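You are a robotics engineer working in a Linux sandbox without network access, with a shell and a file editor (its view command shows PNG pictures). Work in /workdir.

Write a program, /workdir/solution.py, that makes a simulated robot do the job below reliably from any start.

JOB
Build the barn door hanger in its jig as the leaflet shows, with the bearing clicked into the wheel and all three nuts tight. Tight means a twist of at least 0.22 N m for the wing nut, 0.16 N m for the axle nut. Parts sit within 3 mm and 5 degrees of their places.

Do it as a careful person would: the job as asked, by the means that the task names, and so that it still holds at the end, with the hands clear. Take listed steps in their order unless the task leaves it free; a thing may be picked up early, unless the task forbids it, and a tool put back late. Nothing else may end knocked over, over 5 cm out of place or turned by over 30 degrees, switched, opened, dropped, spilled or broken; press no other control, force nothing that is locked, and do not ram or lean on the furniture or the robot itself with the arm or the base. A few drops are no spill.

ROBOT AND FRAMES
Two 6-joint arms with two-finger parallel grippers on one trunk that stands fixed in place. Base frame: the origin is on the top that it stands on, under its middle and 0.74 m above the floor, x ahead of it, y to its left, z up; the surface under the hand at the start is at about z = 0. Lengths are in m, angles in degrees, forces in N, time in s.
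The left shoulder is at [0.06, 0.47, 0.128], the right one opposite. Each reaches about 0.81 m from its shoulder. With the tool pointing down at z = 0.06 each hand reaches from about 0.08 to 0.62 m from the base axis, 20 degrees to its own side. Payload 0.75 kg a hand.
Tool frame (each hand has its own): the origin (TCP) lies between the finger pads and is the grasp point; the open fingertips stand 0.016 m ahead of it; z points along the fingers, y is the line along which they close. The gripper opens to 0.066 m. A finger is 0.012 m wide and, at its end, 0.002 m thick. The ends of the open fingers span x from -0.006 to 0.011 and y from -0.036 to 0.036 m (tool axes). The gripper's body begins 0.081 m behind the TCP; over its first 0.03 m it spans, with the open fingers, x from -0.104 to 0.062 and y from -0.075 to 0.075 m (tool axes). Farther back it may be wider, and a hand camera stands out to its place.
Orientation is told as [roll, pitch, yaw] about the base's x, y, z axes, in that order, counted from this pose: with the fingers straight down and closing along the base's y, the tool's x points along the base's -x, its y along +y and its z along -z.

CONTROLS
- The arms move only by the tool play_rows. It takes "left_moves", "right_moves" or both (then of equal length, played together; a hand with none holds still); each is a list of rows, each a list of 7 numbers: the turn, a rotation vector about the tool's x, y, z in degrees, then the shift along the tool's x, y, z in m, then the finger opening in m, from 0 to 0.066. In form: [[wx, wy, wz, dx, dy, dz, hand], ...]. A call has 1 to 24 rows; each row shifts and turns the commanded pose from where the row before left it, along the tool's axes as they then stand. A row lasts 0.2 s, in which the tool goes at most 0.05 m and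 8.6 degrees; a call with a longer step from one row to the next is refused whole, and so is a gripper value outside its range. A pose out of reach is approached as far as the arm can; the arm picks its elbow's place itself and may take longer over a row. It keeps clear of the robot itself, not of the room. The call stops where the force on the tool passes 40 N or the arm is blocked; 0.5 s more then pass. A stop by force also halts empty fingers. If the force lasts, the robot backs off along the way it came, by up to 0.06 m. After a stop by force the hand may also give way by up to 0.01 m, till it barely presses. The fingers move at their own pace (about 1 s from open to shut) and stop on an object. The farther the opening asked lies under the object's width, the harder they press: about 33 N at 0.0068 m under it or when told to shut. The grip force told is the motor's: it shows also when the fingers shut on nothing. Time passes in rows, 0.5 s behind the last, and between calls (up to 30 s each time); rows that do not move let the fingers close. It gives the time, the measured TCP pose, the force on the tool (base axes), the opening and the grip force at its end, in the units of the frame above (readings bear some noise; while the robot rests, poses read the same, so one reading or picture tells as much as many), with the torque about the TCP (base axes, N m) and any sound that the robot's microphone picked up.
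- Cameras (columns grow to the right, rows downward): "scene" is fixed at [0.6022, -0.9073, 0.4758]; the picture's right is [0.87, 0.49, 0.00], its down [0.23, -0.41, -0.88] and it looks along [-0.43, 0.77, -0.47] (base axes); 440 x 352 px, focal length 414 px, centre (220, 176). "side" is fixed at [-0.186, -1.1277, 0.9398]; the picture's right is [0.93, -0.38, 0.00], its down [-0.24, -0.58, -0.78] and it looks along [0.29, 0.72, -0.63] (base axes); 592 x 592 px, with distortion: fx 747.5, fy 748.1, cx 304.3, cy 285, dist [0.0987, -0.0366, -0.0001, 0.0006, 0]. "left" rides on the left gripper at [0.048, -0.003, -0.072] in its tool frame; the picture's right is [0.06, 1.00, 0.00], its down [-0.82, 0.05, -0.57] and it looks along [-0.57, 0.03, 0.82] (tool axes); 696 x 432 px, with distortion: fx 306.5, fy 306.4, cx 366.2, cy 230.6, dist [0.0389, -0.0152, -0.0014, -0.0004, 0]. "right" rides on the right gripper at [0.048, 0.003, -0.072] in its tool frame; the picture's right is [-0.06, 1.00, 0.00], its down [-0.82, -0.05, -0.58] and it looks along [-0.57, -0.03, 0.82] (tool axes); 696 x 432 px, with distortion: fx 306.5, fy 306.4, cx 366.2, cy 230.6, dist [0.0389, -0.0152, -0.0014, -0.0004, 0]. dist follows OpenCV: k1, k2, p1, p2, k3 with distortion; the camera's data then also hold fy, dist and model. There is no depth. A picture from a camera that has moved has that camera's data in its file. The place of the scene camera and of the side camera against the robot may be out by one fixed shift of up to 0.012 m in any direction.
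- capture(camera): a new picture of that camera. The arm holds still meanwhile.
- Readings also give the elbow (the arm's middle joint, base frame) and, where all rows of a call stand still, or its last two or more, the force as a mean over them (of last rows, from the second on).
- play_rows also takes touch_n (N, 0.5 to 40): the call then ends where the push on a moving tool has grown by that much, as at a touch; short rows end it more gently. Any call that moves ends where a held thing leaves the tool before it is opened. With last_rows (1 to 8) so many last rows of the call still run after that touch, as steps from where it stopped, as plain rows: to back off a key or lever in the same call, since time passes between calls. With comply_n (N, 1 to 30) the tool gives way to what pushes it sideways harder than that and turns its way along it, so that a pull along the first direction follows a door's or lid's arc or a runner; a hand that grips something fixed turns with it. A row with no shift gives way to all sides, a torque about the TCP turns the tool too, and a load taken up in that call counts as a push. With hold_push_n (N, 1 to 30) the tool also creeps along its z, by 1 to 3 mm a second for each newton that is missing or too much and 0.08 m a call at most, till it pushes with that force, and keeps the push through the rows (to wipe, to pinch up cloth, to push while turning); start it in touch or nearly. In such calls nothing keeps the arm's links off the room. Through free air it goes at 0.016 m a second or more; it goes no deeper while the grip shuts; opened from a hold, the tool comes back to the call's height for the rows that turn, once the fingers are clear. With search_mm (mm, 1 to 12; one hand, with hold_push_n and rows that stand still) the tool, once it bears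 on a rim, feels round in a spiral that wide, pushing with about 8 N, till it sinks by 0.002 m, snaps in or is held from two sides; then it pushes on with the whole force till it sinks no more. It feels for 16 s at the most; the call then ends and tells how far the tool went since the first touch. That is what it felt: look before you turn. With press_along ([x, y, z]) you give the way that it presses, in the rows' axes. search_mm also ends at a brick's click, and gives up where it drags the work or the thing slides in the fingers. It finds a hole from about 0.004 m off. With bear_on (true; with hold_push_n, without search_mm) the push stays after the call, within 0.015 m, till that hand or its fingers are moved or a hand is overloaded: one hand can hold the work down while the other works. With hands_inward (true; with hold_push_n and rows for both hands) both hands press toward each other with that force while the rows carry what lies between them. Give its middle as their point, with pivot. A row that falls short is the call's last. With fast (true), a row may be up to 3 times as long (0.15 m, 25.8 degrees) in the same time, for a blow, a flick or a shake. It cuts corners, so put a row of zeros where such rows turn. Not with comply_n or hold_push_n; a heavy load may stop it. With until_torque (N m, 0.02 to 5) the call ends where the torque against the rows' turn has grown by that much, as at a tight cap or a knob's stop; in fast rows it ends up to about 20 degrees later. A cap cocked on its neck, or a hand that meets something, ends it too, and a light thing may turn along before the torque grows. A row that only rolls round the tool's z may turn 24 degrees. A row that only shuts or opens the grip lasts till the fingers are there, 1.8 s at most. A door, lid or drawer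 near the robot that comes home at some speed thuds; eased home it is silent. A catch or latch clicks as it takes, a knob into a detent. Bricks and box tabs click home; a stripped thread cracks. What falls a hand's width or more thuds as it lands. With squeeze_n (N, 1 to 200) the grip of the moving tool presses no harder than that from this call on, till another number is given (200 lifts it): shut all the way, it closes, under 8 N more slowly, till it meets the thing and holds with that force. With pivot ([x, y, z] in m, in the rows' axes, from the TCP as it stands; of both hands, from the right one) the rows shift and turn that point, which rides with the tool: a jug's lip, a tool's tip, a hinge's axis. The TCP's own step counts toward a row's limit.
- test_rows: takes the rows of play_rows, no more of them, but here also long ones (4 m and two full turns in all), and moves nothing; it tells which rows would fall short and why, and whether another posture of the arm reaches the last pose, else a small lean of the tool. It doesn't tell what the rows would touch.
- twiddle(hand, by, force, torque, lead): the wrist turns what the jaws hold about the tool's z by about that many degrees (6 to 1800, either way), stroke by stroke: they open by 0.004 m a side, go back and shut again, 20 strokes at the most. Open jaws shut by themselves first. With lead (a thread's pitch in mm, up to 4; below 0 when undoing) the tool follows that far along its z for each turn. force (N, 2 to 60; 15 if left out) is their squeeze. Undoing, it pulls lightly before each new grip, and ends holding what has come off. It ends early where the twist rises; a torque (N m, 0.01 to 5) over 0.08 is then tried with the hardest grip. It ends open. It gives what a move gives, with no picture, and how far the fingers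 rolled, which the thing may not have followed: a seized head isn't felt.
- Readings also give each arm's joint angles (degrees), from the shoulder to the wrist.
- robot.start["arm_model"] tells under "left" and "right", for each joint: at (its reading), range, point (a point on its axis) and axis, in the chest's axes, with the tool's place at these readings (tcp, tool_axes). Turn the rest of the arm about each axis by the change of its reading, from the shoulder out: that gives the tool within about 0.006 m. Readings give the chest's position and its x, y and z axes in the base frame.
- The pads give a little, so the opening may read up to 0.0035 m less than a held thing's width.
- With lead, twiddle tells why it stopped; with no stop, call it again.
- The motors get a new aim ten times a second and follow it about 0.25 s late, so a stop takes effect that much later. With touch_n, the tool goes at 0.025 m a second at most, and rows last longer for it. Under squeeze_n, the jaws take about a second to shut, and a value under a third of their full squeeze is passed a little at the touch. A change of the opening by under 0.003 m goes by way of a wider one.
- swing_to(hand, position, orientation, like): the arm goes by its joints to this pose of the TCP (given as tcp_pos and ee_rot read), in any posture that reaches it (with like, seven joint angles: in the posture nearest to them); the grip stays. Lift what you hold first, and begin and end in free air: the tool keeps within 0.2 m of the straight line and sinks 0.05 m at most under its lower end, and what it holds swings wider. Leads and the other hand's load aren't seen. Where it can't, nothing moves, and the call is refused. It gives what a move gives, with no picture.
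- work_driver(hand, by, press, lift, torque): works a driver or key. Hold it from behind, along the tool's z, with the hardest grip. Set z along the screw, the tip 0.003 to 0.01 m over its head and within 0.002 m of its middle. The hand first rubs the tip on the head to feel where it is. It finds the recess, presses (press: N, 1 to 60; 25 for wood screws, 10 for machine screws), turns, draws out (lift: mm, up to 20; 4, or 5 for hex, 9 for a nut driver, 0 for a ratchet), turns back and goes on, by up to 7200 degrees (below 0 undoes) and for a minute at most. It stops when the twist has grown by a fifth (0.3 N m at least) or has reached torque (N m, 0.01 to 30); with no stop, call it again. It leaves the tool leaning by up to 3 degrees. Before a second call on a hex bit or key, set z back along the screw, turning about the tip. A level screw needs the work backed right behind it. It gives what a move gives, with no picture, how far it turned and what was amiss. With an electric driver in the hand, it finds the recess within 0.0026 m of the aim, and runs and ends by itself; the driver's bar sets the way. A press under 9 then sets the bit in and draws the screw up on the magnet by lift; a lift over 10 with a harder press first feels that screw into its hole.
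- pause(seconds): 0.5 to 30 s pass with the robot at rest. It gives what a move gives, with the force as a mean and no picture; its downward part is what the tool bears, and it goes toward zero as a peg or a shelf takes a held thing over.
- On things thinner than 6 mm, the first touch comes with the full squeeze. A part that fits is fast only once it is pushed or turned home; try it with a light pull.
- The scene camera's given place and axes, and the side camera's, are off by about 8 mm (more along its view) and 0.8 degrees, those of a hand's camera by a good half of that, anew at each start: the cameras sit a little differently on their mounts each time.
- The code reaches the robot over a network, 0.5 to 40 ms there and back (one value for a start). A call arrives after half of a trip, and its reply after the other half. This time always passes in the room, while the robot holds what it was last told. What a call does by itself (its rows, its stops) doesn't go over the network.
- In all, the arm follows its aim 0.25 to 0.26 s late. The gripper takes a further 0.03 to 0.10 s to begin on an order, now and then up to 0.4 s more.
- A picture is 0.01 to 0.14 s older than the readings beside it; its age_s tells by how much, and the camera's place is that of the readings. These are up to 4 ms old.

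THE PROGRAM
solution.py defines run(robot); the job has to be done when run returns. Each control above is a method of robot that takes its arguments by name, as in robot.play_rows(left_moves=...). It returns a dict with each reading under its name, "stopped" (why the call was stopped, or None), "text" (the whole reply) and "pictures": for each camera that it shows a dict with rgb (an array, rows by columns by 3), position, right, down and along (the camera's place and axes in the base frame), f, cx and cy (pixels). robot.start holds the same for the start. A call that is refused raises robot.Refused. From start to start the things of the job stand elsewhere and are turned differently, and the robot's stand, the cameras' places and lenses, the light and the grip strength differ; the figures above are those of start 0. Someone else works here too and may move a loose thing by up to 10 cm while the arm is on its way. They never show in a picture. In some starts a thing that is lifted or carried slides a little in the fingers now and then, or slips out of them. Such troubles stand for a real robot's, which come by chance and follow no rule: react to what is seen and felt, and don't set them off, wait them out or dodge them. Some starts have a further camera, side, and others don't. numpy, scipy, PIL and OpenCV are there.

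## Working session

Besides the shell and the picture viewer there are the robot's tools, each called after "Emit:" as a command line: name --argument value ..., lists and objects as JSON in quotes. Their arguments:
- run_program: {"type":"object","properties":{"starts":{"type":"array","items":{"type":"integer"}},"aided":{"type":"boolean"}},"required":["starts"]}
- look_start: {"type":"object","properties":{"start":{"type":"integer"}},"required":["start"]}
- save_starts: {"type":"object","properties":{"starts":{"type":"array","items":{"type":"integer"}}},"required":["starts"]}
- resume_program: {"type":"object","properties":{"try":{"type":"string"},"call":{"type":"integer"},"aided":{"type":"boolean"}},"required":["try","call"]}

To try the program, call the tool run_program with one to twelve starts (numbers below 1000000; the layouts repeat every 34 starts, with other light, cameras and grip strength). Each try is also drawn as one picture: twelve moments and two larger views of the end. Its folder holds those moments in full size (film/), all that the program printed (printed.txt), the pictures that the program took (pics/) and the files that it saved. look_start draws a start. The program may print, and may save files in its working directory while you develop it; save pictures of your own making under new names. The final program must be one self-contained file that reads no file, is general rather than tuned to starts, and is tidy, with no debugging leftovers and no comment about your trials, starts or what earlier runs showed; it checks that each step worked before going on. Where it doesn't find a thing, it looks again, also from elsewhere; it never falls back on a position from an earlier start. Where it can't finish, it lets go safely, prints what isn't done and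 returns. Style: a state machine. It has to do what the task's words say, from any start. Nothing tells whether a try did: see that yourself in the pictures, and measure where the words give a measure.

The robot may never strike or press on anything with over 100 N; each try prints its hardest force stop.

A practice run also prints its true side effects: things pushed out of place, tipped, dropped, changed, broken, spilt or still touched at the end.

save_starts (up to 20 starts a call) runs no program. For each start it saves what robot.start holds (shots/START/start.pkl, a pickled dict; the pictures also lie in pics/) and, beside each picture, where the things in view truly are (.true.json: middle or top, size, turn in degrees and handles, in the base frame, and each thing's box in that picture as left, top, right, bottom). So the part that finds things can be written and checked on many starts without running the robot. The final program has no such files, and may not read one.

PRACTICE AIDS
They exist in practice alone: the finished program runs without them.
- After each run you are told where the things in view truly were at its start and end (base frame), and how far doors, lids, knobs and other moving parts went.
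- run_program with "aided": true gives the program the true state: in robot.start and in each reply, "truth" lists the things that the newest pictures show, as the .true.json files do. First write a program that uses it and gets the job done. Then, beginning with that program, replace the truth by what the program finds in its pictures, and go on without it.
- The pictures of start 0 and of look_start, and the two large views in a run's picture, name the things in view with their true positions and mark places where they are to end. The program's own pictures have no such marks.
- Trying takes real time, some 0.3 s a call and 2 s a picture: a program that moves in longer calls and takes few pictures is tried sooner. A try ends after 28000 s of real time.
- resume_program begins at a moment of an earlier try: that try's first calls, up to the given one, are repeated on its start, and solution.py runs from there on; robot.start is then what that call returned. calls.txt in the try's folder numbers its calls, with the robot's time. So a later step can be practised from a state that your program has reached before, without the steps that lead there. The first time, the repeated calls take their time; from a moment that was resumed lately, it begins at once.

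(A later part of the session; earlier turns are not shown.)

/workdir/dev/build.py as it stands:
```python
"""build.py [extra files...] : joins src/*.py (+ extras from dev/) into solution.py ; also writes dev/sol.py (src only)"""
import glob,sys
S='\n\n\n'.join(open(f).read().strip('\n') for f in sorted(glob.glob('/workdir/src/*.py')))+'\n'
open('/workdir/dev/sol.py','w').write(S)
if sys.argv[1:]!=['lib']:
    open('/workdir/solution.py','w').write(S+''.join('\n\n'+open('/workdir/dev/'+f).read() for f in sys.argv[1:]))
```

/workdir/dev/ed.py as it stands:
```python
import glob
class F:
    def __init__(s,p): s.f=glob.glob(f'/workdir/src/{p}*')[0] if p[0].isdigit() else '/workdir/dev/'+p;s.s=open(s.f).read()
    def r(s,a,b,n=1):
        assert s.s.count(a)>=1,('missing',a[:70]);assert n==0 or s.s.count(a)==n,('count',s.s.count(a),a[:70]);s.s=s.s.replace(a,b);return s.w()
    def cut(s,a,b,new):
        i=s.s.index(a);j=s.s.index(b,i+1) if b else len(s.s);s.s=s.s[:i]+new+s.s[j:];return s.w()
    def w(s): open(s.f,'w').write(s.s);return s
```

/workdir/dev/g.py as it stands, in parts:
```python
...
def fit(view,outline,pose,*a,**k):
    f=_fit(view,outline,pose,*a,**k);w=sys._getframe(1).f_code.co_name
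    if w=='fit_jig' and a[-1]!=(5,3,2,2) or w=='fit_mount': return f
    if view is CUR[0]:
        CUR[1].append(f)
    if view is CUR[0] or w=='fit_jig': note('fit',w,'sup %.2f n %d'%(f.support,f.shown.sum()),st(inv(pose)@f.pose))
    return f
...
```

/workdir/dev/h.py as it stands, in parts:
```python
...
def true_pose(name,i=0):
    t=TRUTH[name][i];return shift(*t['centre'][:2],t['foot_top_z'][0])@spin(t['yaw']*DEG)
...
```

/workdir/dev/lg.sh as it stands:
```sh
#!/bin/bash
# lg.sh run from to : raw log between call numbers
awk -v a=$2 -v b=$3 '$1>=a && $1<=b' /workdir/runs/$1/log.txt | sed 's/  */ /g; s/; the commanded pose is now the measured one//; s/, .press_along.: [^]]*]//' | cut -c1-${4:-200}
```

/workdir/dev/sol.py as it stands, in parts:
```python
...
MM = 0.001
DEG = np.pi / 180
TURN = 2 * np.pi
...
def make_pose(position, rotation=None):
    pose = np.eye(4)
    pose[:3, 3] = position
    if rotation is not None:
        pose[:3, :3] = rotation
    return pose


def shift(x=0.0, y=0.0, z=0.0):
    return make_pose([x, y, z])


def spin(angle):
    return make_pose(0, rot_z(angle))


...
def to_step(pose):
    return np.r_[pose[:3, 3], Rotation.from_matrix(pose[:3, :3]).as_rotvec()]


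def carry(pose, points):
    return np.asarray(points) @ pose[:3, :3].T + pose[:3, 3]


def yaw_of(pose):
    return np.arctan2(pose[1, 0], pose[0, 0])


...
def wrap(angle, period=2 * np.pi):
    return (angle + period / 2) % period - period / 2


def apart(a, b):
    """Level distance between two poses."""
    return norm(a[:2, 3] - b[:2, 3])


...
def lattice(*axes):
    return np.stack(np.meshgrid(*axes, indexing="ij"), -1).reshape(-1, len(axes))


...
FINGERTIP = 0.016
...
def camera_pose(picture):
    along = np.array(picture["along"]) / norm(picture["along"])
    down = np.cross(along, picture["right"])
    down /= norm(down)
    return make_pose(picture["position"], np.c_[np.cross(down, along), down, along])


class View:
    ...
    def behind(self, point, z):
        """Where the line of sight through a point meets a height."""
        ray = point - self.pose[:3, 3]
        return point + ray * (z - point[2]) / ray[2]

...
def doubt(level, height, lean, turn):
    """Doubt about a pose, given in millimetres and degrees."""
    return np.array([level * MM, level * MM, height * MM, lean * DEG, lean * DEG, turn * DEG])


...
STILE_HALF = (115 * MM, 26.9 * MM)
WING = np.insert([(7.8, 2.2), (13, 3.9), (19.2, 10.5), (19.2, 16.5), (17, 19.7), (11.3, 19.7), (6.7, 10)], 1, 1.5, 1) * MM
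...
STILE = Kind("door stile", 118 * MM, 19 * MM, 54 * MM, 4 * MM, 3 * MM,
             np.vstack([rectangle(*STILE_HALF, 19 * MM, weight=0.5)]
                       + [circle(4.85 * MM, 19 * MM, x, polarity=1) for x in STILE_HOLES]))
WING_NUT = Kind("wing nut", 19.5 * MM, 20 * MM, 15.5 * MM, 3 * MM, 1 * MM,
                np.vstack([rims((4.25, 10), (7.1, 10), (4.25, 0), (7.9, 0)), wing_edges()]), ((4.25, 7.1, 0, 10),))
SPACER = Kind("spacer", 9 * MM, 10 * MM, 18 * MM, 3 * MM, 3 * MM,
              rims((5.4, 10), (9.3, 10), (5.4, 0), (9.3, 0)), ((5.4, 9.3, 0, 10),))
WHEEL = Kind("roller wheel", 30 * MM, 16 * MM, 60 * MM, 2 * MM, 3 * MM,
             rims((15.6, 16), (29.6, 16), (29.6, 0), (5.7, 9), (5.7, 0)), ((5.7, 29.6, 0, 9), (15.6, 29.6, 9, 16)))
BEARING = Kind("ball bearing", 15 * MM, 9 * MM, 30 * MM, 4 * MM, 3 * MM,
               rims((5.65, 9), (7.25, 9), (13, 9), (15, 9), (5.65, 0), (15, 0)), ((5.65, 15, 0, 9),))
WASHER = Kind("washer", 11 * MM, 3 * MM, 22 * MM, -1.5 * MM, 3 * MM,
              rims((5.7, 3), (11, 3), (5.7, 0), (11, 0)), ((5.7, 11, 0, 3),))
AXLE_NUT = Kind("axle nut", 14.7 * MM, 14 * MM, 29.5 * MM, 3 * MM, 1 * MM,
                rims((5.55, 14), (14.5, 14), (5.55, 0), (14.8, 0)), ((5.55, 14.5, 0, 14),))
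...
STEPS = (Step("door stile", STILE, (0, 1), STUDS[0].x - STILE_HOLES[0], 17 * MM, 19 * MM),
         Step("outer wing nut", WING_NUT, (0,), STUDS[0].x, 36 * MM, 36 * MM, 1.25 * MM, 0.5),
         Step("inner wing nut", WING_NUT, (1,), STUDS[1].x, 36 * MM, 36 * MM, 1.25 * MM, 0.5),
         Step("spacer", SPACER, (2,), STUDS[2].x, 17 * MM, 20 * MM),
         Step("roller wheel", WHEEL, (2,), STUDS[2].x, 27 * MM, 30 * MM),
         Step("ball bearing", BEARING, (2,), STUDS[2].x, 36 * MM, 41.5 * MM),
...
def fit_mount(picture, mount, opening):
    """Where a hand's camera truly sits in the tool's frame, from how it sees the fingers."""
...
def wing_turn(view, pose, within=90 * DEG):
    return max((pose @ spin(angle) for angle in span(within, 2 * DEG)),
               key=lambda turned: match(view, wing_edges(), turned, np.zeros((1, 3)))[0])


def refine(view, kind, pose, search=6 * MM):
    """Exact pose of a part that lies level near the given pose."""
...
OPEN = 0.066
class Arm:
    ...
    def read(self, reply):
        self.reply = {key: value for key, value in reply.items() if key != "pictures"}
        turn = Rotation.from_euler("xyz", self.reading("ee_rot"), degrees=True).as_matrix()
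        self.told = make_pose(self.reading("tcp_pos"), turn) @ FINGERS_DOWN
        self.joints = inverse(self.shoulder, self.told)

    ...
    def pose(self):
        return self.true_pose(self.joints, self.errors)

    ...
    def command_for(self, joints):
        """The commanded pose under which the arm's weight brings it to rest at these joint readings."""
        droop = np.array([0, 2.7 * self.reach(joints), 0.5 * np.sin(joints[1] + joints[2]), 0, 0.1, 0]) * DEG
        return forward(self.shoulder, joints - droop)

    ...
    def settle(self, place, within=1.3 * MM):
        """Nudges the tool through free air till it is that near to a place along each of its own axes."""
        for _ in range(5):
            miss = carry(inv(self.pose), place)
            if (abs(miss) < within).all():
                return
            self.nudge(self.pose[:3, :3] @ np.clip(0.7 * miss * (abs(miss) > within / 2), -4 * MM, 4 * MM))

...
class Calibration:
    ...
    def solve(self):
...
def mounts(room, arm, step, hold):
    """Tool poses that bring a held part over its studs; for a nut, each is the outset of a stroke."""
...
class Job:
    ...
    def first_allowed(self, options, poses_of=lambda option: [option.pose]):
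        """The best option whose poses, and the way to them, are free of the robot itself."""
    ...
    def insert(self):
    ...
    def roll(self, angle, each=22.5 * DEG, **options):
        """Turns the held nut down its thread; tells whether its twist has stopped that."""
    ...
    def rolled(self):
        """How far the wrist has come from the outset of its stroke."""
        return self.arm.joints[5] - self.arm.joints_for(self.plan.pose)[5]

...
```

```bash
cd /workdir/dev && cat > e2.py <<'E'
from ed import F
f=F('10')
f.r('def wrap(angle, period=2 * np.pi)','def wrap(angle, period=TURN)')
f=F('20')
f.r('np.arange(count) * 2 * np.pi / count','np.arange(count) * TURN / count')
f.r('''def fit(view, outline, pose, doubt, reaches=(5, 3, 2)):
    """Draws an outline onto the picture's edges; doubt is how far off the pose may be, by axis."""''','''def fit(view, outline, pose, leeway, reaches):
    """Draws an outline onto edges within ever fewer pixels; leeway is how far off the pose may be, by axis."""''')
f.r('1 / np.square(doubt)','1 / np.square(leeway)')
f=F('30')
f.r('''WING = np.insert([(7.8, 2.2), (13, 3.9), (19.2, 10.5), (19.2, 16.5), (17, 19.7), (11.3, 19.7), (6.7, 10)], 1, 1.5, 1) * MM
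''','''WING_CORNERS = ((7.8, 2.2), (13, 3.9), (19.2, 10.5), (19.2, 16.5), (17, 19.7), (11.3, 19.7), (6.7, 10))
WINGS = np.array([[(side * x, 1.5, z) for x, z in WING_CORNERS] for side in (1, -1)]) * MM
''')
f.r('for wing in (WING, WING * [-1, 1, 1])','for wing in WINGS')
f.r('''        return np.vstack([body, lattice([-self.radius, self.radius], [-2 * MM, 2 * MM], [self.height / 2, self.height])])''',
'''        wings = lattice([-self.radius, self.radius], [-2 * MM, 2 * MM], [self.height / 2, self.height])
        return np.vstack([body, wings])''')
f.r('''Its long sides tell its height and lean; the search runs along them.''','''Its sides tell its height and lean; the search runs along them.''')
f.r('''KINDS = (STILE, WING_NUT, SPACER, WHEEL, BEARING, WASHER, AXLE_NUT)
''','')
f.r('''    found = fit(view, outline, start, doubt(10, 10, 0.4, 0.4), (10, 6, 3, 2))
    return inv(found.pose) @ mount, found.support''','''    return inv(fit(view, outline, start, doubt(10, 10, 0.4, 0.4), (10, 6, 3, 2)).pose) @ mount''')
f.r('''def wing_turn(view, pose, within=90 * DEG):
''','''def wing_turn(view, pose, within=90 * DEG):
    """A wing nut's pose, turned so that its x runs along the wings."""
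''')
f=F('40')
f.r('for wing in (WING, WING * [-1, 1, 1])','for wing in WINGS')
f.r('    score, jig, view = max(found','    _, jig, view = max(found')
f.r('''    return [(scores[row, column], carry(middle, np.r_[column - scores.shape[1] // 2, row - scores.shape[0] // 2, 0] * step))
            for row, column in cells]''','''    centre = np.array(scores.shape) // 2
    return [(scores[tuple(cell)], carry(middle, np.r_[(cell - centre)[::-1], 0] * step)) for cell in cells]''')
f.r('''            mounted = any(apart(make_pose(view.behind(point, done.seat + done.kind.face)), room.jig @ shift(done.x)) < 12 * MM
                          for done in room.mounted[1:])''','''            mounted = any(apart(make_pose(view.behind(point, done.seat + done.kind.face)), room.place(done)) < 12 * MM
                          for done in room.mounted[1:])''')
f.r('''    fits = {z: refine(view, kind, shift(*view.behind(point, z + kind.face)[:2], z) @ spin(yaw_of(part.pose))) for z in heights}
''','''    turn = spin(yaw_of(part.pose))
    fits = {z: refine(view, kind, shift(*view.behind(point, z + kind.face)[:2], z) @ turn) for z in heights}
''')
f=F('50')
f.r('''        return errors[:6] + [0, errors[6] * (0.7 * np.sin(joints[1] + 0.2) + 0.5 * forearm), errors[7] * forearm, 0, 0, 0]''',
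'''        whole_arm = 0.7 * np.sin(joints[1] + 0.2) + 0.5 * forearm
        return errors[:6] + [0, errors[6] * whole_arm, errors[7] * forearm, 0, 0, 0]''')
f.r('''        return np.sqrt((error**2).mean(1))
''','')
f.r('''        self.mount = None
''','')
f.r('''        self.read(robot.start)
        self.command = self.command_for(self.joints)
''','''        self.read(robot.start)
        self.command = self.command_for(self.joints)
        picture = robot.start["pictures"][side]
        self.mount = fit_mount(picture, inv(self.told) @ camera_pose(picture), self.opening)
''')
f.r('''        self.errors = np.zeros(9)
        self.grip = OPEN
        self.slack = np.zeros(6)
        self.heard = ""
        self.bench = None
''','''        self.errors = np.zeros(9)   # offsets of the joints, two sags and a height
        self.grip = OPEN            # the opening that is asked for
        self.slack = np.zeros(6)    # how far each joint's command leads it
        self.heard = ""
        self.bench = None           # the bench's colour in this hand's camera
''')
f=F('60')
f.r('''        patches = cv2.morphologyEx(strange & ~known, cv2.MORPH_OPEN, cv2.getStructuringElement(cv2.MORPH_ELLIPSE, (9, 9)))
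''','''        disc = cv2.getStructuringElement(cv2.MORPH_ELLIPSE, (9, 9))
        patches = cv2.morphologyEx(strange & ~known, cv2.MORPH_OPEN, disc)
''')
f.r('''    def chart(self, views):''','''    def place(self, step):
        """The pose on the bench under a step's place in the jig."""
        return self.jig @ shift(step.x)

    def chart(self, views):''')
f.r('self.jig @ shift(step.x), STILE_HALF','self.place(step), STILE_HALF',2)
f.r('self.jig @ shift(STEPS[0].x)','self.place(STEPS[0])')
f.r('room.jig @ shift(STEPS[0].x)','room.place(STEPS[0])')
f=F('70')
f.r('self.room.jig @ shift(self.step.x)','self.room.place(self.step)')
f.r('''        for arm in self.arms:
            picture = robot.start["pictures"][arm.side]
            arm.mount, _ = fit_mount(picture, inv(arm.told) @ camera_pose(picture), arm.opening)
''','')
f.r('''        arm.settle(np.r_[self.place[:2, 3] - kind.ahead * arm.pose[:2, 0], tips + FINGERTIP], np.array([1.4, 2.2, 2]) * MM)
''','''        over_stud = self.place[:2, 3] - kind.ahead * arm.pose[:2, 0]
        arm.settle(np.r_[over_stud, tips + FINGERTIP], np.array([1.4, 2.2, 2]) * MM)
''')
f.r('''            self.tight = self.roll(np.clip(stroke - self.rolled(), 10 * DEG, 60 * DEG), 3 * DEG, until_torque=step.twist)
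''','''            angle = np.clip(stroke - self.rolled(), 10 * DEG, 60 * DEG)
            self.tight = self.roll(angle, 3 * DEG, until_torque=step.twist)
''')
f.r('''        self.plan = self.first_allowed([option for arm in sorted(self.arms, key=lambda one: one is not self.arm)
                                        for option in ranked(option for hold in holds
                                                             for option in mounts(self.room, arm, self.step, hold))[:6]])
''','''        options = []
        for arm in sorted(self.arms, key=lambda one: one is not self.arm):
            options += ranked(option for hold in holds for option in mounts(self.room, arm, self.step, hold))[:6]
        self.plan = self.first_allowed(options)
''')
f.r('angle / count / (2 * np.pi)','angle / count / TURN')
f=F('h.py')
f.r("def kind_named","KINDS=(STILE,WING_NUT,SPACER,WHEEL,BEARING,WASHER,AXLE_NUT)\ndef kind_named")
f=F('off.py')
f.r("import data\n","import data\nKINDS=(STILE,WING_NUT,SPACER,WHEEL,BEARING,WASHER,AXLE_NUT)\n")
f.r("        a.mount,_=fit_mount(p,inv(a.told)@camera_pose(p),a.opening)\n","")
f=F('g.py')
f.r("self.calibration.solve()","np.array([np.sqrt(np.mean((sc@to_step(inv(a.true_pose(j,a.errors)@seen)@self.calibration.jig))**2)) for a,j,seen,sc in self.calibration.sightings])")
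E
python3 e2.py && cd .. && python3 dev/lint.py && grep -n "fit(view" src/*.py | grep -v "(.*(.*), (.*))" | head; python3 dev/build.py h.py g.py
```

```text
unused global run
undefined set()
src/20_vision.py:151:def fit(view, outline, pose, leeway, reaches):
```

Emit:
run_program --starts '[254,240]'

```text
start 254: the program ran to its end; ended at 701 s after 561 calls; force stops 0; side effects: none; picture: runs/041_start254/film.png
truly, at the start (base frame, m): door stile middle [0.378, 0.095, 0.01], turned 180.0 degrees; spacer middle [0.412, -0.158, 0.005], turned -127.0 degrees; roller wheel middle [0.016, -0.2, 0.008], turned -75.0 degrees; washer middle [0.195, -0.425, 0.015], turned -90.0 degrees; wing nut middle [0.208, 0.209, 0.01], turned 116.0 degrees; wing nut middle [0.322, -0.03, 0.01], turned -98.0 degrees; ball bearing middle [0.387, -0.082, 0.005], turned -49.0 degrees; axle nut middle [0.287, -0.24, 0.007], turned 127.0 degrees; hanger strap middle [0.195, -0.099, 0.039], turned -90.0 degrees; leaflet middle [0.515, -0.403, 0.133], turned -91.0 degrees
truly, at the end (base frame, m): door stile middle [0.196, -0.015, 0.026], turned -90.0 degrees; spacer middle [0.195, -0.206, 0.022], turned 132.0 degrees; roller wheel middle [0.194, -0.207, 0.035], turned -119.0 degrees; washer middle [0.195, -0.207, 0.047], turned -28.0 degrees; wing nut middle [0.195, 0.004, 0.046], turned -175.0 degrees; wing nut middle [0.195, -0.076, 0.046], turned -46.0 degrees; ball bearing middle [0.194, -0.207, 0.041], turned -161.0 degrees; axle nut middle [0.194, -0.207, 0.056], turned -65.0 degrees; leaflet middle [0.515, -0.403, 0.133], turned -91.0 degrees
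door stile: done
outer wing nut: done
inner wing nut: done
spacer: done
roller wheel: done
ball bearing: done
washer: done
axle nut: done
the hanger is built

start 240: the program ran to its end; ended at 716 s after 578 calls; force stops 0; side effects: none; picture: runs/041_start240/film.png
truly, at the start (base frame, m): door stile middle [0.482, 0.044, 0.01], turned -85.0 degrees; spacer middle [0.481, -0.106, 0.005], turned 26.0 degrees; roller wheel middle [0.345, -0.131, 0.008], turned 27.0 degrees; washer middle [0.245, -0.425, 0.015], turned -90.0 degrees; wing nut middle [0.328, -0.045, 0.01], turned 163.0 degrees; wing nut middle [0.12, 0.129, 0.01], turned -47.0 degrees; ball bearing middle [0.384, -0.436, 0.005], turned -43.0 degrees; axle nut middle [0.354, -0.348, 0.007], turned 92.0 degrees; leaflet middle [0.588, -0.463, 0.133], turned -100.0 degrees; hanger strap middle [0.245, -0.099, 0.039], turned -90.0 degrees
truly, at the end (base frame, m): door stile middle [0.246, -0.016, 0.026], turned -90.0 degrees; spacer middle [0.245, -0.206, 0.022], turned 51.0 degrees; roller wheel middle [0.245, -0.206, 0.035], turned 30.0 degrees; washer middle [0.244, -0.206, 0.047], turned -33.0 degrees; wing nut middle [0.245, -0.075, 0.046], turned -48.0 degrees; wing nut middle [0.245, 0.005, 0.046], turned 11.0 degrees; ball bearing middle [0.245, -0.206, 0.041], turned -28.0 degrees; axle nut middle [0.244, -0.206, 0.056], turned -87.0 degrees; leaflet middle [0.588, -0.463, 0.133], turned -100.0 degrees
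door stile: done
outer wing nut: done
inner wing nut: done
spacer: done
roller wheel: done
ball bearing: done
washer: done
axle nut: done
the hanger is built
```

Emit:
run_program --starts '[241,242,243,244,245,246,247,248,249,250,251,252]'

```text
start 241: the program ran to its end; ended at 713 s after 603 calls; force stops 0; side effects: none; picture: runs/042_start241/film.png
truly, at the start (base frame, m): door stile middle [0.399, 0.092, 0.01], turned -144.0 degrees; spacer middle [0.309, -0.386, 0.005], turned 90.0 degrees; roller wheel middle [0.323, -0.154, 0.008], turned 74.0 degrees; washer middle [0.195, -0.425, 0.015], turned -90.0 degrees; wing nut middle [0.225, 0.259, 0.01], turned -89.0 degrees; wing nut middle [0.094, 0.126, 0.01], turned -129.0 degrees; ball bearing middle [0.332, -0.084, 0.005], turned -100.0 degrees; axle nut middle [0.316, -0.293, 0.007], turned 148.0 degrees; hanger strap middle [0.195, -0.099, 0.039], turned -90.0 degrees; leaflet middle [0.535, -0.433, 0.133], turned -96.0 degrees
truly, at the end (base frame, m): door stile middle [0.196, -0.016, 0.026], turned -91.0 degrees; spacer middle [0.194, -0.206, 0.022], turned 135.0 degrees; roller wheel middle [0.194, -0.206, 0.035], turned 90.0 degrees; washer middle [0.194, -0.206, 0.047], turned -46.0 degrees; wing nut middle [0.195, 0.005, 0.046], turned 4.0 degrees; wing nut middle [0.195, -0.075, 0.046], turned 171.0 degrees; ball bearing middle [0.194, -0.206, 0.041], turned -103.0 degrees; axle nut middle [0.194, -0.206, 0.056], turned -22.0 degrees; leaflet middle [0.535, -0.433, 0.133], turned -96.0 degrees
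door stile: done
outer wing nut: done
inner wing nut: done
spacer: done
roller wheel: done
ball bearing: done
washer: done
axle nut: done
the hanger is built

start 242: the program ran to its end; ended at 698 s after 582 calls; force stops 0; side effects: none; picture: runs/042_start242/film.png
truly, at the start (base frame, m): door stile middle [0.319, 0.175, 0.01], turned 166.0 degrees; spacer middle [0.322, -0.251, 0.005], turned -55.0 degrees; roller wheel middle [0.31, -0.328, 0.008], turned 61.0 degrees; washer middle [0.2, -0.427, 0.015], turned -88.0 degrees; wing nut middle [0.309, 0.016, 0.01], turned -43.0 degrees; wing nut middle [0.262, 0.372, 0.01], turned -161.0 degrees; ball bearing middle [0.28, -0.048, 0.005], turned -102.0 degrees; axle nut middle [0.26, -0.115, 0.007], turned -144.0 degrees; hanger strap middle [0.195, -0.099, 0.039], turned -90.0 degrees; leaflet middle [0.515, -0.431, 0.133], turned -91.0 degrees
truly, at the end (base frame, m): door stile middle [0.196, -0.014, 0.026], turned -90.0 degrees; spacer middle [0.195, -0.206, 0.022], turned -40.0 degrees; roller wheel middle [0.194, -0.206, 0.035], turned 93.0 degrees; washer middle [0.194, -0.206, 0.047], turned -23.0 degrees; wing nut middle [0.195, 0.005, 0.046], turned 3.0 degrees; wing nut middle [0.195, -0.075, 0.046], turned 168.0 degrees; ball bearing middle [0.194, -0.206, 0.041], turned -86.0 degrees; axle nut middle [0.194, -0.206, 0.056], turned -112.0 degrees; leaflet middle [0.515, -0.431, 0.133], turned -91.0 degrees
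door stile: done
outer wing nut: done
inner wing nut: done
spacer: done
roller wheel: done
ball bearing: done
washer: done
axle nut: done
the hanger is built

start 243: the program ran to its end; ended at 713 s after 593 calls; force stops 0; side effects: none; picture: runs/042_start243/film.png
truly, at the start (base frame, m): door stile middle [0.455, 0.282, 0.01], turned -82.0 degrees; spacer middle [0.109, -0.364, 0.005], turned -61.0 degrees; roller wheel middle [0.33, -0.079, 0.008], turned -41.0 degrees; washer middle [0.245, -0.375, 0.015], turned -90.0 degrees; wing nut middle [0.353, 0.171, 0.01], turned -81.0 degrees; wing nut middle [0.307, 0.15, 0.01], turned 70.0 degrees; ball bearing middle [0.118, -0.153, 0.005], turned 57.0 degrees; axle nut middle [0.345, -0.34, 0.007], turned -80.0 degrees; hanger strap middle [0.245, -0.049, 0.039], turned -90.0 degrees; leaflet middle [0.502, -0.402, 0.133], turned -92.0 degrees
truly, at the end (base frame, m): door stile middle [0.245, 0.034, 0.026], turned -91.0 degrees; roller wheel middle [0.244, -0.157, 0.035], turned -146.0 degrees; washer middle [0.244, -0.157, 0.047], turned -29.0 degrees; wing nut middle [0.245, 0.054, 0.046], turned 5.0 degrees; wing nut middle [0.244, -0.026, 0.046], turned -174.0 degrees; ball bearing middle [0.244, -0.157, 0.041], turned 43.0 degrees; axle nut middle [0.244, -0.157, 0.056], turned 66.0 degrees; leaflet middle [0.502, -0.402, 0.133], turned -92.0 degrees
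door stile: done
outer wing nut: done
inner wing nut: done
spacer: done
roller wheel: done
ball bearing: done
washer: done
grasp: the axle nut has slipped
axle nut: done
the hanger is built

start 244: the program ran to its end; ended at 705 s after 569 calls; force stops 0; side effects: none; picture: runs/042_start244/film.png
truly, at the start (base frame, m): door stile middle [0.357, 0.044, 0.01], turned -148.0 degrees; spacer middle [0.345, -0.224, 0.005], turned -21.0 degrees; roller wheel middle [0.015, -0.181, 0.008], turned 63.0 degrees; washer middle [0.195, -0.425, 0.015], turned -90.0 degrees; wing nut middle [0.266, 0.168, 0.01], turned 136.0 degrees; wing nut middle [0.062, 0.106, 0.01], turned 176.0 degrees; ball bearing middle [0.311, -0.08, 0.005], turned 84.0 degrees; axle nut middle [0.298, -0.195, 0.007], turned 109.0 degrees; hanger strap middle [0.195, -0.099, 0.039], turned -90.0 degrees; leaflet middle [0.519, -0.432, 0.133], turned -95.0 degrees
truly, at the end (base frame, m): door stile middle [0.195, -0.014, 0.026], turned -89.0 degrees; spacer middle [0.195, -0.206, 0.022], turned -5.0 degrees; roller wheel middle [0.194, -0.205, 0.035], turned 34.0 degrees; washer middle [0.194, -0.206, 0.047], turned -10.0 degrees; wing nut middle [0.195, 0.005, 0.046], turned -176.0 degrees; wing nut middle [0.195, -0.075, 0.046], turned -127.0 degrees; ball bearing middle [0.194, -0.205, 0.041], turned 87.0 degrees; axle nut middle [0.194, -0.206, 0.056], turned -84.0 degrees; leaflet middle [0.519, -0.432, 0.133], turned -95.0 degrees
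door stile: done
outer wing nut: done
inner wing nut: done
spacer: done
roller wheel: done
ball bearing: done
washer: done
axle nut: done
the hanger is built

start 245: the program ran to its end; ended at 704 s after 577 calls; force stops 0; side effects: none; picture: runs/042_start245/film.png
truly, at the start (base frame, m): door stile middle [0.109, 0.133, 0.01], turned -80.0 degrees; spacer middle [0.221, -0.409, 0.005], turned -62.0 degrees; roller wheel middle [0.389, -0.26, 0.008], turned -119.0 degrees; washer middle [0.369, -0.446, 0.015], turned -47.0 degrees; wing nut middle [0.245, -0.195, 0.01], turned -56.0 degrees; wing nut middle [-0.021, -0.205, 0.01], turned 128.0 degrees; ball bearing middle [0.456, -0.32, 0.005], turned -133.0 degrees; axle nut middle [0.305, -0.346, 0.007], turned 155.0 degrees; hanger strap middle [0.137, -0.215, 0.039], turned -45.0 degrees; leaflet middle [0.574, -0.182, 0.133], turned -54.0 degrees
truly, at the end (base frame, m): door stile middle [0.078, -0.155, 0.026], turned -45.0 degrees; spacer middle [0.212, -0.291, 0.022], turned -61.0 degrees; roller wheel middle [0.213, -0.291, 0.035], turned -57.0 degrees; washer middle [0.212, -0.291, 0.047], turned -45.0 degrees; wing nut middle [0.12, -0.198, 0.046], turned -41.0 degrees; wing nut middle [0.064, -0.141, 0.046], turned 164.0 degrees; ball bearing middle [0.213, -0.291, 0.041], turned -56.0 degrees; axle nut middle [0.212, -0.291, 0.056], turned -38.0 degrees
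door stile: done
outer wing nut: done
inner wing nut: done
spacer: done
roller wheel: done
ball bearing: done
washer: done
axle nut: done
the hanger is built

start 246: the program ran to its end; ended at 725 s after 577 calls; force stops 0; side effects: none; picture: runs/042_start246/film.png
truly, at the start (base frame, m): door stile middle [0.421, 0.004, 0.01], turned -46.0 degrees; spacer middle [0.104, -0.362, 0.005], turned -157.0 degrees; roller wheel middle [0.343, -0.173, 0.008], turned -49.0 degrees; washer middle [0.245, -0.425, 0.015], turned -90.0 degrees; wing nut middle [0.353, 0.255, 0.01], turned -164.0 degrees; wing nut middle [0.191, 0.304, 0.01], turned 58.0 degrees; ball bearing middle [0.198, -0.329, 0.005], turned 95.0 degrees; axle nut middle [0.317, -0.4, 0.007], turned 119.0 degrees; hanger strap middle [0.245, -0.099, 0.039], turned -90.0 degrees; leaflet middle [0.555, -0.402, 0.133], turned -104.0 degrees
truly, at the end (base frame, m): door stile middle [0.246, -0.015, 0.026], turned -90.0 degrees; spacer middle [0.244, -0.206, 0.022], turned -179.0 degrees; roller wheel middle [0.245, -0.206, 0.035], turned -25.0 degrees; washer middle [0.245, -0.206, 0.047], turned -34.0 degrees; wing nut middle [0.245, 0.005, 0.046], turned -176.0 degrees; wing nut middle [0.245, -0.075, 0.046], turned -107.0 degrees; ball bearing middle [0.245, -0.206, 0.041], turned 104.0 degrees; axle nut middle [0.244, -0.206, 0.056], turned -49.0 degrees; leaflet middle [0.555, -0.402, 0.133], turned -104.0 degrees
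door stile: done
outer wing nut: done
inner wing nut: done
spacer: done
roller wheel: done
ball bearing: done
washer: done
axle nut: done
the hanger is built

start 247: the program ran to its end; ended at 695 s after 559 calls; force stops 0; side effects: none; picture: runs/042_start247/film.png
truly, at the start (base frame, m): door stile middle [0.433, 0.059, 0.01], turned -57.0 degrees; spacer middle [0.191, -0.314, 0.005], turned 171.0 degrees; roller wheel middle [0.029, -0.279, 0.008], turned -172.0 degrees; washer middle [0.195, -0.425, 0.015], turned -90.0 degrees; wing nut middle [0.162, 0.213, 0.01], turned 176.0 degrees; wing nut middle [0.266, 0.3, 0.01], turned -170.0 degrees; ball bearing middle [0.318, -0.452, 0.005], turned 35.0 degrees; axle nut middle [0.279, -0.021, 0.007], turned 128.0 degrees; leaflet middle [0.521, -0.426, 0.133], turned -97.0 degrees; hanger strap middle [0.195, -0.099, 0.039], turned -90.0 degrees
truly, at the end (base frame, m): door stile middle [0.196, -0.015, 0.026], turned -91.0 degrees; spacer middle [0.194, -0.206, 0.022], turned 169.0 degrees; roller wheel middle [0.194, -0.206, 0.035], turned 144.0 degrees; washer middle [0.194, -0.206, 0.047], turned -28.0 degrees; wing nut middle [0.195, -0.075, 0.046], turned -133.0 degrees; wing nut middle [0.195, 0.005, 0.046], turned -177.0 degrees; ball bearing middle [0.194, -0.206, 0.041], turned 47.0 degrees; axle nut middle [0.195, -0.206, 0.056], turned -153.0 degrees; leaflet middle [0.521, -0.426, 0.133], turned -97.0 degrees
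door stile: done
outer wing nut: done
inner wing nut: done
spacer: done
roller wheel: done
ball bearing: done
washer: done
axle nut: done
the hanger is built

start 248: the program ran to its end; ended at 741 s after 606 calls; force stops 0; side effects: none; picture: runs/042_start248/film.png
truly, at the start (base frame, m): door stile middle [0.331, 0.2, 0.01], turned 13.0 degrees; spacer middle [0.213, -0.065, 0.005], turned -137.0 degrees; roller wheel middle [0.245, -0.145, 0.008], turned -110.0 degrees; washer middle [0.145, -0.375, 0.015], turned -90.0 degrees; wing nut middle [0.273, -0.011, 0.01], turned -1.0 degrees; wing nut middle [0.109, 0.208, 0.01], turned -163.0 degrees; ball bearing middle [0.325, -0.165, 0.005], turned -82.0 degrees; axle nut middle [0.224, -0.28, 0.007], turned 27.0 degrees; leaflet middle [0.495, -0.403, 0.133], turned -100.0 degrees; hanger strap middle [0.145, -0.049, 0.039], turned -90.0 degrees
truly, at the end (base frame, m): door stile middle [0.145, 0.035, 0.026], turned -90.0 degrees; spacer middle [0.144, -0.157, 0.022], turned -64.0 degrees; roller wheel middle [0.144, -0.156, 0.035], turned -80.0 degrees; washer middle [0.144, -0.157, 0.047], turned -45.0 degrees; wing nut middle [0.145, 0.054, 0.046], turned 0.0 degrees; wing nut middle [0.145, -0.026, 0.046], turned -5.0 degrees; ball bearing middle [0.144, -0.156, 0.041], turned -58.0 degrees; axle nut middle [0.144, -0.157, 0.056], turned -132.0 degrees; leaflet middle [0.495, -0.403, 0.133], turned -100.0 degrees
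door stile: done
outer wing nut: done
inner wing nut: done
spacer: done
roller wheel: done
ball bearing: done
washer: done
aim: stopped in row 16 (right hand): the held thing left the tool; the commanded pose is now the measured one
axle nut: done
the hanger is built

start 249: the program ran to its end; ended at 690 s after 553 calls; force stops 0; side effects: none; picture: runs/042_start249/film.png
truly, at the start (base frame, m): door stile middle [0.46, -0.009, 0.01], turned -175.0 degrees; spacer middle [0.472, -0.111, 0.005], turned 7.0 degrees; roller wheel middle [0.359, -0.252, 0.008], turned 36.0 degrees; washer middle [0.246, -0.375, 0.015], turned -95.0 degrees; wing nut middle [0.09, 0.041, 0.01], turned -22.0 degrees; wing nut middle [0.188, 0.187, 0.01], turned 109.0 degrees; ball bearing middle [0.38, -0.169, 0.005], turned -166.0 degrees; axle nut middle [0.142, -0.297, 0.007], turned 35.0 degrees; hanger strap middle [0.245, -0.049, 0.039], turned -90.0 degrees; leaflet middle [0.582, -0.401, 0.133], turned -101.0 degrees
truly, at the end (base frame, m): door stile middle [0.245, 0.035, 0.026], turned -91.0 degrees; spacer middle [0.245, -0.156, 0.022], turned 22.0 degrees; roller wheel middle [0.245, -0.156, 0.035], turned 50.0 degrees; washer middle [0.244, -0.155, 0.047], turned -51.0 degrees; wing nut middle [0.245, -0.025, 0.046], turned 5.0 degrees; wing nut middle [0.245, 0.055, 0.046], turned -172.0 degrees; ball bearing middle [0.245, -0.156, 0.041], turned -152.0 degrees; axle nut middle [0.244, -0.156, 0.056], turned -170.0 degrees; leaflet middle [0.582, -0.401, 0.133], turned -101.0 degrees
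door stile: done
outer wing nut: done
inner wing nut: done
spacer: done
roller wheel: done
ball bearing: done
washer: done
axle nut: done
the hanger is built

start 250: the program ran to its end; ended at 755 s after 621 calls; force stops 0; side effects: none; picture: runs/042_start250/film.png
truly, at the start (base frame, m): door stile middle [0.371, 0.028, 0.01], turned 159.0 degrees; spacer middle [0.072, -0.237, 0.005], turned -42.0 degrees; roller wheel middle [0.299, -0.196, 0.008], turned 146.0 degrees; washer middle [0.195, -0.425, 0.015], turned -90.0 degrees; wing nut middle [0.305, 0.173, 0.01], turned -107.0 degrees; wing nut middle [0.276, 0.277, 0.01], turned -92.0 degrees; ball bearing middle [0.333, -0.357, 0.005], turned 88.0 degrees; axle nut middle [0.451, -0.152, 0.007], turned 17.0 degrees; hanger strap middle [0.195, -0.099, 0.039], turned -90.0 degrees; leaflet middle [0.54, -0.463, 0.133], turned -98.0 degrees
truly, at the end (base frame, m): door stile middle [0.195, -0.014, 0.026], turned -91.0 degrees; spacer middle [0.195, -0.206, 0.022], turned -71.0 degrees; roller wheel middle [0.195, -0.205, 0.035], turned 164.0 degrees; wing nut middle [0.195, -0.075, 0.046], turned -32.0 degrees; wing nut middle [0.195, 0.005, 0.046], turned 4.0 degrees; ball bearing middle [0.195, -0.205, 0.041], turned 123.0 degrees; axle nut middle [0.195, -0.206, 0.056], turned -175.0 degrees; leaflet middle [0.54, -0.463, 0.133], turned -98.0 degrees
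door stile: done
outer wing nut: done
grasp: the fingers did not get down round the wing nut
inner wing nut: done
spacer: done
roller wheel: done
ball bearing: done
washer: done
axle nut: done
the hanger is built

start 251: the program ran to its end; ended at 763 s after 622 calls; force stops 0; side effects: none; picture: runs/042_start251/film.png
truly, at the start (base frame, m): door stile middle [0.069, -0.224, 0.01], turned 87.0 degrees; spacer middle [0.061, 0.241, 0.005], turned -30.0 degrees; roller wheel middle [0.311, -0.34, 0.008], turned 89.0 degrees; washer middle [-0.014, 0.163, 0.015], turned 135.0 degrees; wing nut middle [0.5, -0.187, 0.01], turned -108.0 degrees; wing nut middle [0.421, 0.001, 0.01], turned -44.0 degrees; ball bearing middle [0.079, 0.118, 0.005], turned 166.0 degrees; axle nut middle [0.141, 0.166, 0.007], turned 29.0 degrees; hanger strap middle [0.216, -0.068, 0.039], turned 135.0 degrees
truly, at the end (base frame, m): door stile middle [0.275, -0.127, 0.026], turned 135.0 degrees; spacer middle [0.141, 0.008, 0.022], turned -17.0 degrees; roller wheel middle [0.141, 0.008, 0.035], turned 140.0 degrees; washer middle [0.141, 0.008, 0.047], turned -168.0 degrees; wing nut middle [0.289, -0.142, 0.046], turned -44.0 degrees; wing nut middle [0.233, -0.085, 0.046], turned 142.0 degrees; ball bearing middle [0.141, 0.008, 0.041], turned 161.0 degrees; axle nut middle [0.141, 0.008, 0.056], turned -178.0 degrees
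grasp: the door stile has slipped
door stile: done
outer wing nut: done
inner wing nut: done
spacer: done
roller wheel: done
ball bearing: done
washer: done
axle nut: done
the hanger is built

start 252: the program ran to its end; ended at 427 s after 325 calls; force stops 0; side effects: hanger stile on the floor; picture: runs/042_start252/film.png
truly, at the start (base frame, m): door stile middle [0.399, 0.003, 0.01], turned -84.0 degrees; spacer middle [0.245, -0.364, 0.005], turned 28.0 degrees; roller wheel middle [0.261, -0.293, 0.008], turned -93.0 degrees; washer middle [0.195, -0.425, 0.015], turned -90.0 degrees; wing nut middle [0.146, 0.181, 0.01], turned -112.0 degrees; wing nut middle [0.374, 0.246, 0.01], turned -18.0 degrees; ball bearing middle [0.314, -0.026, 0.005], turned 103.0 degrees; axle nut middle [0.04, -0.244, 0.007], turned -1.0 degrees; hanger strap middle [0.195, -0.099, 0.039], turned -90.0 degrees; leaflet middle [0.524, -0.428, 0.133], turned -99.0 degrees
truly, at the end (base frame, m): door stile middle [-0.626, 0.191, -0.73], turned -25.0 degrees; spacer middle [0.245, -0.364, 0.005], turned 28.0 degrees; roller wheel middle [0.261, -0.293, 0.008], turned -93.0 degrees; washer middle [0.195, -0.425, 0.015], turned -90.0 degrees; wing nut middle [0.146, 0.181, 0.01], turned -112.0 degrees; wing nut middle [0.374, 0.246, 0.01], turned -18.0 degrees; ball bearing middle [0.314, -0.026, 0.005], turned 103.0 degrees; axle nut middle [0.04, -0.244, 0.007], turned -1.0 degrees; leaflet middle [0.524, -0.428, 0.133], turned -99.0 degrees
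giving up at the door stile: too many tries to survey
not done: door stile, outer wing nut, inner wing nut, spacer, roller wheel, ball bearing, washer, axle nut
```

```bash
cd /workdir && python3 dev/rep.py 041 042; dev/lg.sh 042_start252 90 135 210 | grep -v "fit fit_jig"
```

```text
240 cal 2.1 Fz 15.0 INSERT:axle | seek:inner@261
254 cal 2.26 Fz 16.0 CLICK:ball | seek:inner@263 seek:space@352 SEARC:ball@399 APPRO:ball@404
241 cal 1.67 Fz 21.0 CLICK:ball | 
242 cal 2.21 Fz 20.0 INSERT:rolle | 
243 cal 2.34 Fz 18.0 CLICK:ball | RECOV:axle@514 SEARC:axle@517 APPRO:axle@522
244 cal 2.37 Fz 18.0 INSERT:rolle | 
245 cal 1.26 Fz 17.0 CLICK:ball | SEARC:outer@147 APPRO:outer@153
246 cal 2.26 Fz 16.0 CLICK:ball | 
247 cal 1.94 Fz 19.0 INSERT:rolle | 
248 cal 2.15 Fz 14.0 CLICK:ball | REGRI:ball@449 OOR:washe@484 RECOV:axle@527 SEARC:axle@530 APPRO:axle@535 AIM:axle@548
249 cal 1.99 Fz 15.0 CLICK:ball | 
250 cal 1.88 Fz 16.0 CLICK:ball | seek:outer@165 RECOV:inner@248 APPRO:inner@252 RELAY:inner@266 APPRO:inner@278 AIM:inner@293
251 cal 2.22 Fz 13.0 CLICK:ball | RECOV:door@109 SEARC:door@112 APPRO:door@117 RELAY:inner@264 APPRO:inner@274 AIM:inner@289
252 cal 2.38 Fz -9.0 SURVEY:door | RELAY:door@113 HEARD@127:: 'thud, thud'} APPRO:door@131 SEARC:door@135 SURVE:door@155 SURVE:door@213 SURVE:door@269
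90 102s l travel<look_at<calibrate 14 | 195.9 -0.6 107.4 | 0.2 1.7 -178.8 |F -3 11 -2 |T 0.11 |g 65.5 0 
91 103s l look<look<look_at 1 | 195.8 -0.7 107.4 | 0.2 1.7 -178.9 |F -2 11 -1 |T 0.11 |g 65.5 0 
92 # cal [0.78 1.33 0.83 0.57 0.7 2.38 0.42 0.7 1.6 1.38] [ 1.22 0.4 -0.19 -1.77 0.87 1.87 -0.1 -0.17 -1.11] [ 0.79 -0.12 0.02 -2.08 -1.52 1.08 0.22 -0.09 -1.48]
92 # STATE TAKE_STOCK door stile cpu 5
92 # parts door stile[403. 3. 0.] roller wheel[ 266. -293. 0.] spacer[ 251. -366. 0.] axle nut[ 46. -245. 0.] ball bearing[318. -27. 0.] washer[ 201. -427. 13.] wing nut[147. 181. 0.] wing nut[375. 250. 0.]
92 # STATE CHOOSE door stile cpu 22
93 allows<first_allowed<choose test_rows every row is in reach
93 # plan left cost 1.10 [ -53.55 576.23 20. -149.99 0. 0. ] stroke 0
93 # STATE APPROACH door stile cpu 22
94 125s l travel<approach 24 | 258.1 -9.5 96.7 | 1.8 0.0 -88.7 |F -2 4 -0 |T -0.10 |g 65.5 0 
95 130s l travel<approach 24 | 328.1 -8.9 75.7 | 0.3 -1.7 5.9 |F -8 15 -2 |T -0.16 |g 65.5 0 
96 136s l travel<approach 24 | 397.7 0.1 60.6 | -1.8 -0.6 96.5 |F -12 16 -2 |T -0.13 |g 65.5 0 
97 136s l look<look<approach 1 | 398.5 0.6 60.4 | -1.8 -0.6 96.6 |F -12 16 -2 |T -0.12 |g 65.5 0 
98 # fit refine sup 0.81 n 98 [-0.89 -0.03 -1.33 -0.01 -0.02 0.22]
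98 # fit fit_stile sup 0.86 n 58 [-0. 0.02 -0.01 -0. 0.06 0.01]
98 # fit fit_stile sup 0.81 n 98 [-0.06 -0.1 -0.1 -0.22 -0.07 -0.01]
99 allows<approach test_rows every row is in reach
99 # STATE GRASP door stile cpu 22
100 138s l move<take<grasp 1 | 399.3 5.1 43.6 | -1.8 -0.1 97.9 |F 12 -18 -0 |T -0.10 |g 65.5 0 
101 138s l nudge<settle<take 1 | 399.5 5.1 45.1 | -1.8 0.1 98.6 |F -4 7 -4 |T -0.14 |g 65.5 0 
102 139s l nudge<settle<take 1 | 399.3 4.1 46.6 | -1.9 0.2 98.8 |F -5 8 -3 |T -0.12 |g 65.5 0 
103 140s l nudge<settle<take 1 | 397.4 3.5 46.6 | -1.8 0.1 98.7 |F -1 4 -4 |T -0.13 |g 65.5 0 
104 140s l nudge<sink<take 1 | 397.7 2.9 38.2 | -2.0 0.4 98.8 |F 11 -13 -1 |T -0.10 |g 65.5 0 
105 141s l nudge<sink<take 1 | 397.4 3.2 29.9 | -2.0 0.6 98.7 |F 9 -11 1 |T -0.11 |g 65.5 0 
106 142s l nudge<sink<take 1 | 397.9 2.4 25.9 | -2.2 0.9 98.7 |F 6 -8 1 |T -0.11 |g 65.5 0 
107 143s l nudge<sink<take 1 | 397.8 2.2 25.0 | -2.3 1.0 98.6 |F 5 -8 2 |T -0.09 |g 65.5 0 
108 143s l nudge<sink<take 1 | 397.3 3.2 22.1 | -2.2 0.8 98.6 |F 7 -10 1 |T -0.07 |g 65.5 0 
109 144s l nudge<sink<take 1 | 396.7 3.4 19.8 | -2.2 0.8 98.6 |F 8 -9 2 |T -0.08 |g 65.5 0 
110 145s l set_grip<close_on<take 2 | 396.6 3.9 19.2 | -2.1 0.7 98.6 |F 4 -5 -0 |T -0.04 |g 53.5 20 
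111 146s l move<grasp 2 | 395.4 4.8 60.3 | -2.1 0.7 98.8 |F 3 -1 -6 |T -0.07 |g 53.5 21 
112 147s l look<look<measure_hold 1 | 395.2 4.8 60.7 | -2.1 0.7 98.8 |F 2 -2 -6 |T -0.12 |g 53.5 21 
113 # fit fit_stile sup 0.96 n 48 [-0. -0.04 0.33 -0. -0.24 0.03]
113 # fit fit_stile sup 0.90 n 88 [ 0.06 -0.05 -0.02 -0.44 -0.02 0.02]
113 # hold [ 4.06 0.09 18.12] under 40.4 yaw 1.6
113 # STATE AIM door stile cpu 23
113 # hold [ 4.06 0.09 18.12] under 40.4 yaw 1.6
113 # STATE RELAY door stile cpu 23
114 allows<first_allowed<relay test_rows every row is in reach
115 153s l travel<relay 24 | 195.3 236.1 60.2 | -1.6 0.0 66.4 |F 4 -5 -4 |T 0.13 |g 53.5 21 
116 159s l travel<relay 24 | 101.3 203.9 59.3 | 0.3 -1.4 -43.1 |F 0 -4 1 |T 0.07 |g 53.5 20 
117 164s l travel<relay 24 | 1.1 209.1 58.8 | 1.0 0.9 -151.9 |F 0 -1 1 |T 0.14 |g 53.5 20 
118 169s l travel<relay 24 | -113.8 163.3 61.8 | -0.2 1.7 121.3 |F 3 8 -2 |T 0.04 |g 53.5 21 
119 172s l travel<relay 10 | -186.2 38.7 44.7 | -0.4 1.8 121.3 |F 0 2 2 |T 0.09 |g 53.5 21 
120 172s l nudge<sink<relay 1 | -187.9 36.0 36.9 | -0.9 1.5 121.3 |F 6 10 -0 |T 0.12 |g 53.5 21 
121 173s l nudge<sink<relay 1 | -188.3 32.5 29.0 | -0.3 1.8 121.3 |F -2 -1 2 |T 0.07 |g 53.5 21 
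122 174s l nudge<sink<relay 1 | -188.1 32.7 23.2 | -0.2 1.9 121.2 |F -1 -2 5 |T 0.06 |g 53.5 21 
123 175s l nudge<sink<relay 1 | -188.5 32.7 20.8 | 0.1 2.0 121.2 |F -3 -5 5 |T -0.11 |g 53.5 22 
124 175s l nudge<sink<relay 1 | -188.7 32.9 19.2 | 0.3 2.1 121.1 |F -4 -8 5 |T -0.12 |g 53.5 21 
125 176s l nudge<sink<relay 1 | -188.8 33.1 18.7 | 0.3 2.1 121.1 |F -6 -8 5 |T -0.06 |g 53.5 21 
126 177s l nudge<sink<relay 1 | -188.7 33.3 17.9 | 0.4 2.1 121.1 |F -6 -9 3 |T -0.02 |g 53.5 20 
127 179s l set_grip<relay 2 | -189.1 33.2 18.0 | 0.5 2.1 121.1 |F 1 2 -1 |T 0.01 |g 65.8 0 {'heard': 'thud, thud'}
128 180s l move<rise<relay 2 | -185.4 38.1 50.1 | -0.7 1.6 121.3 |F 0 0 -6 |T -0.08 |g 66.1 0 
128 # STATE CHOOSE door stile cpu 24
129 185s l park<use<first_allowed 24 | 305.6 297.0 225.1 | 0.1 1.9 -134.6 |F -1 -1 -4 |T -0.14 |g 66.1 0 
130 188s l park<use<first_allowed 12 | 326.6 517.0 320.5 | 0.8 2.1 -79.3 |F -2 -2 -5 |T -0.14 |g 66.1 0 
131 allows<first_allowed<choose test_rows every row is in reach
131 # plan right cost 0.11 [115.84 557.07 20. -3.78 0. 0. ] stroke 0
131 # STATE APPROACH door stile cpu 24
132 194s r travel<approach 24 | 60.8 -207.6 116.4 | 2.6 0.8 111.0 |F 1 3 2 |T 0.10 |g 65.5 0 
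133 197s r travel<approach 16 | -182.3 24.6 61.1 | 2.3 1.3 119.6 |F 8 -17 -1 |T -0.10 |g 65.5 0 
134 198s r look<look<approach 1 | -182.3 24.7 61.2 | 2.3 1.3 119.6 |F 8 -17 -2 |T -0.04 |g 65.5 0 
135 # fit refine sup 0.27 n 129 [-0.29 -0.09 -0.31 -0. 0. 0.04]
135 # fit fit_stile sup 0.24 n 62 [-0.02 0.74 -1.36 -0.28 1.14 -0.69]
135 # fit fit_stile sup 0.22 n 130 [-0.12 -0.06 0.14 -0.12 -0.35 -0.45]
135 # STATE SEARCH door stile cpu 24
```

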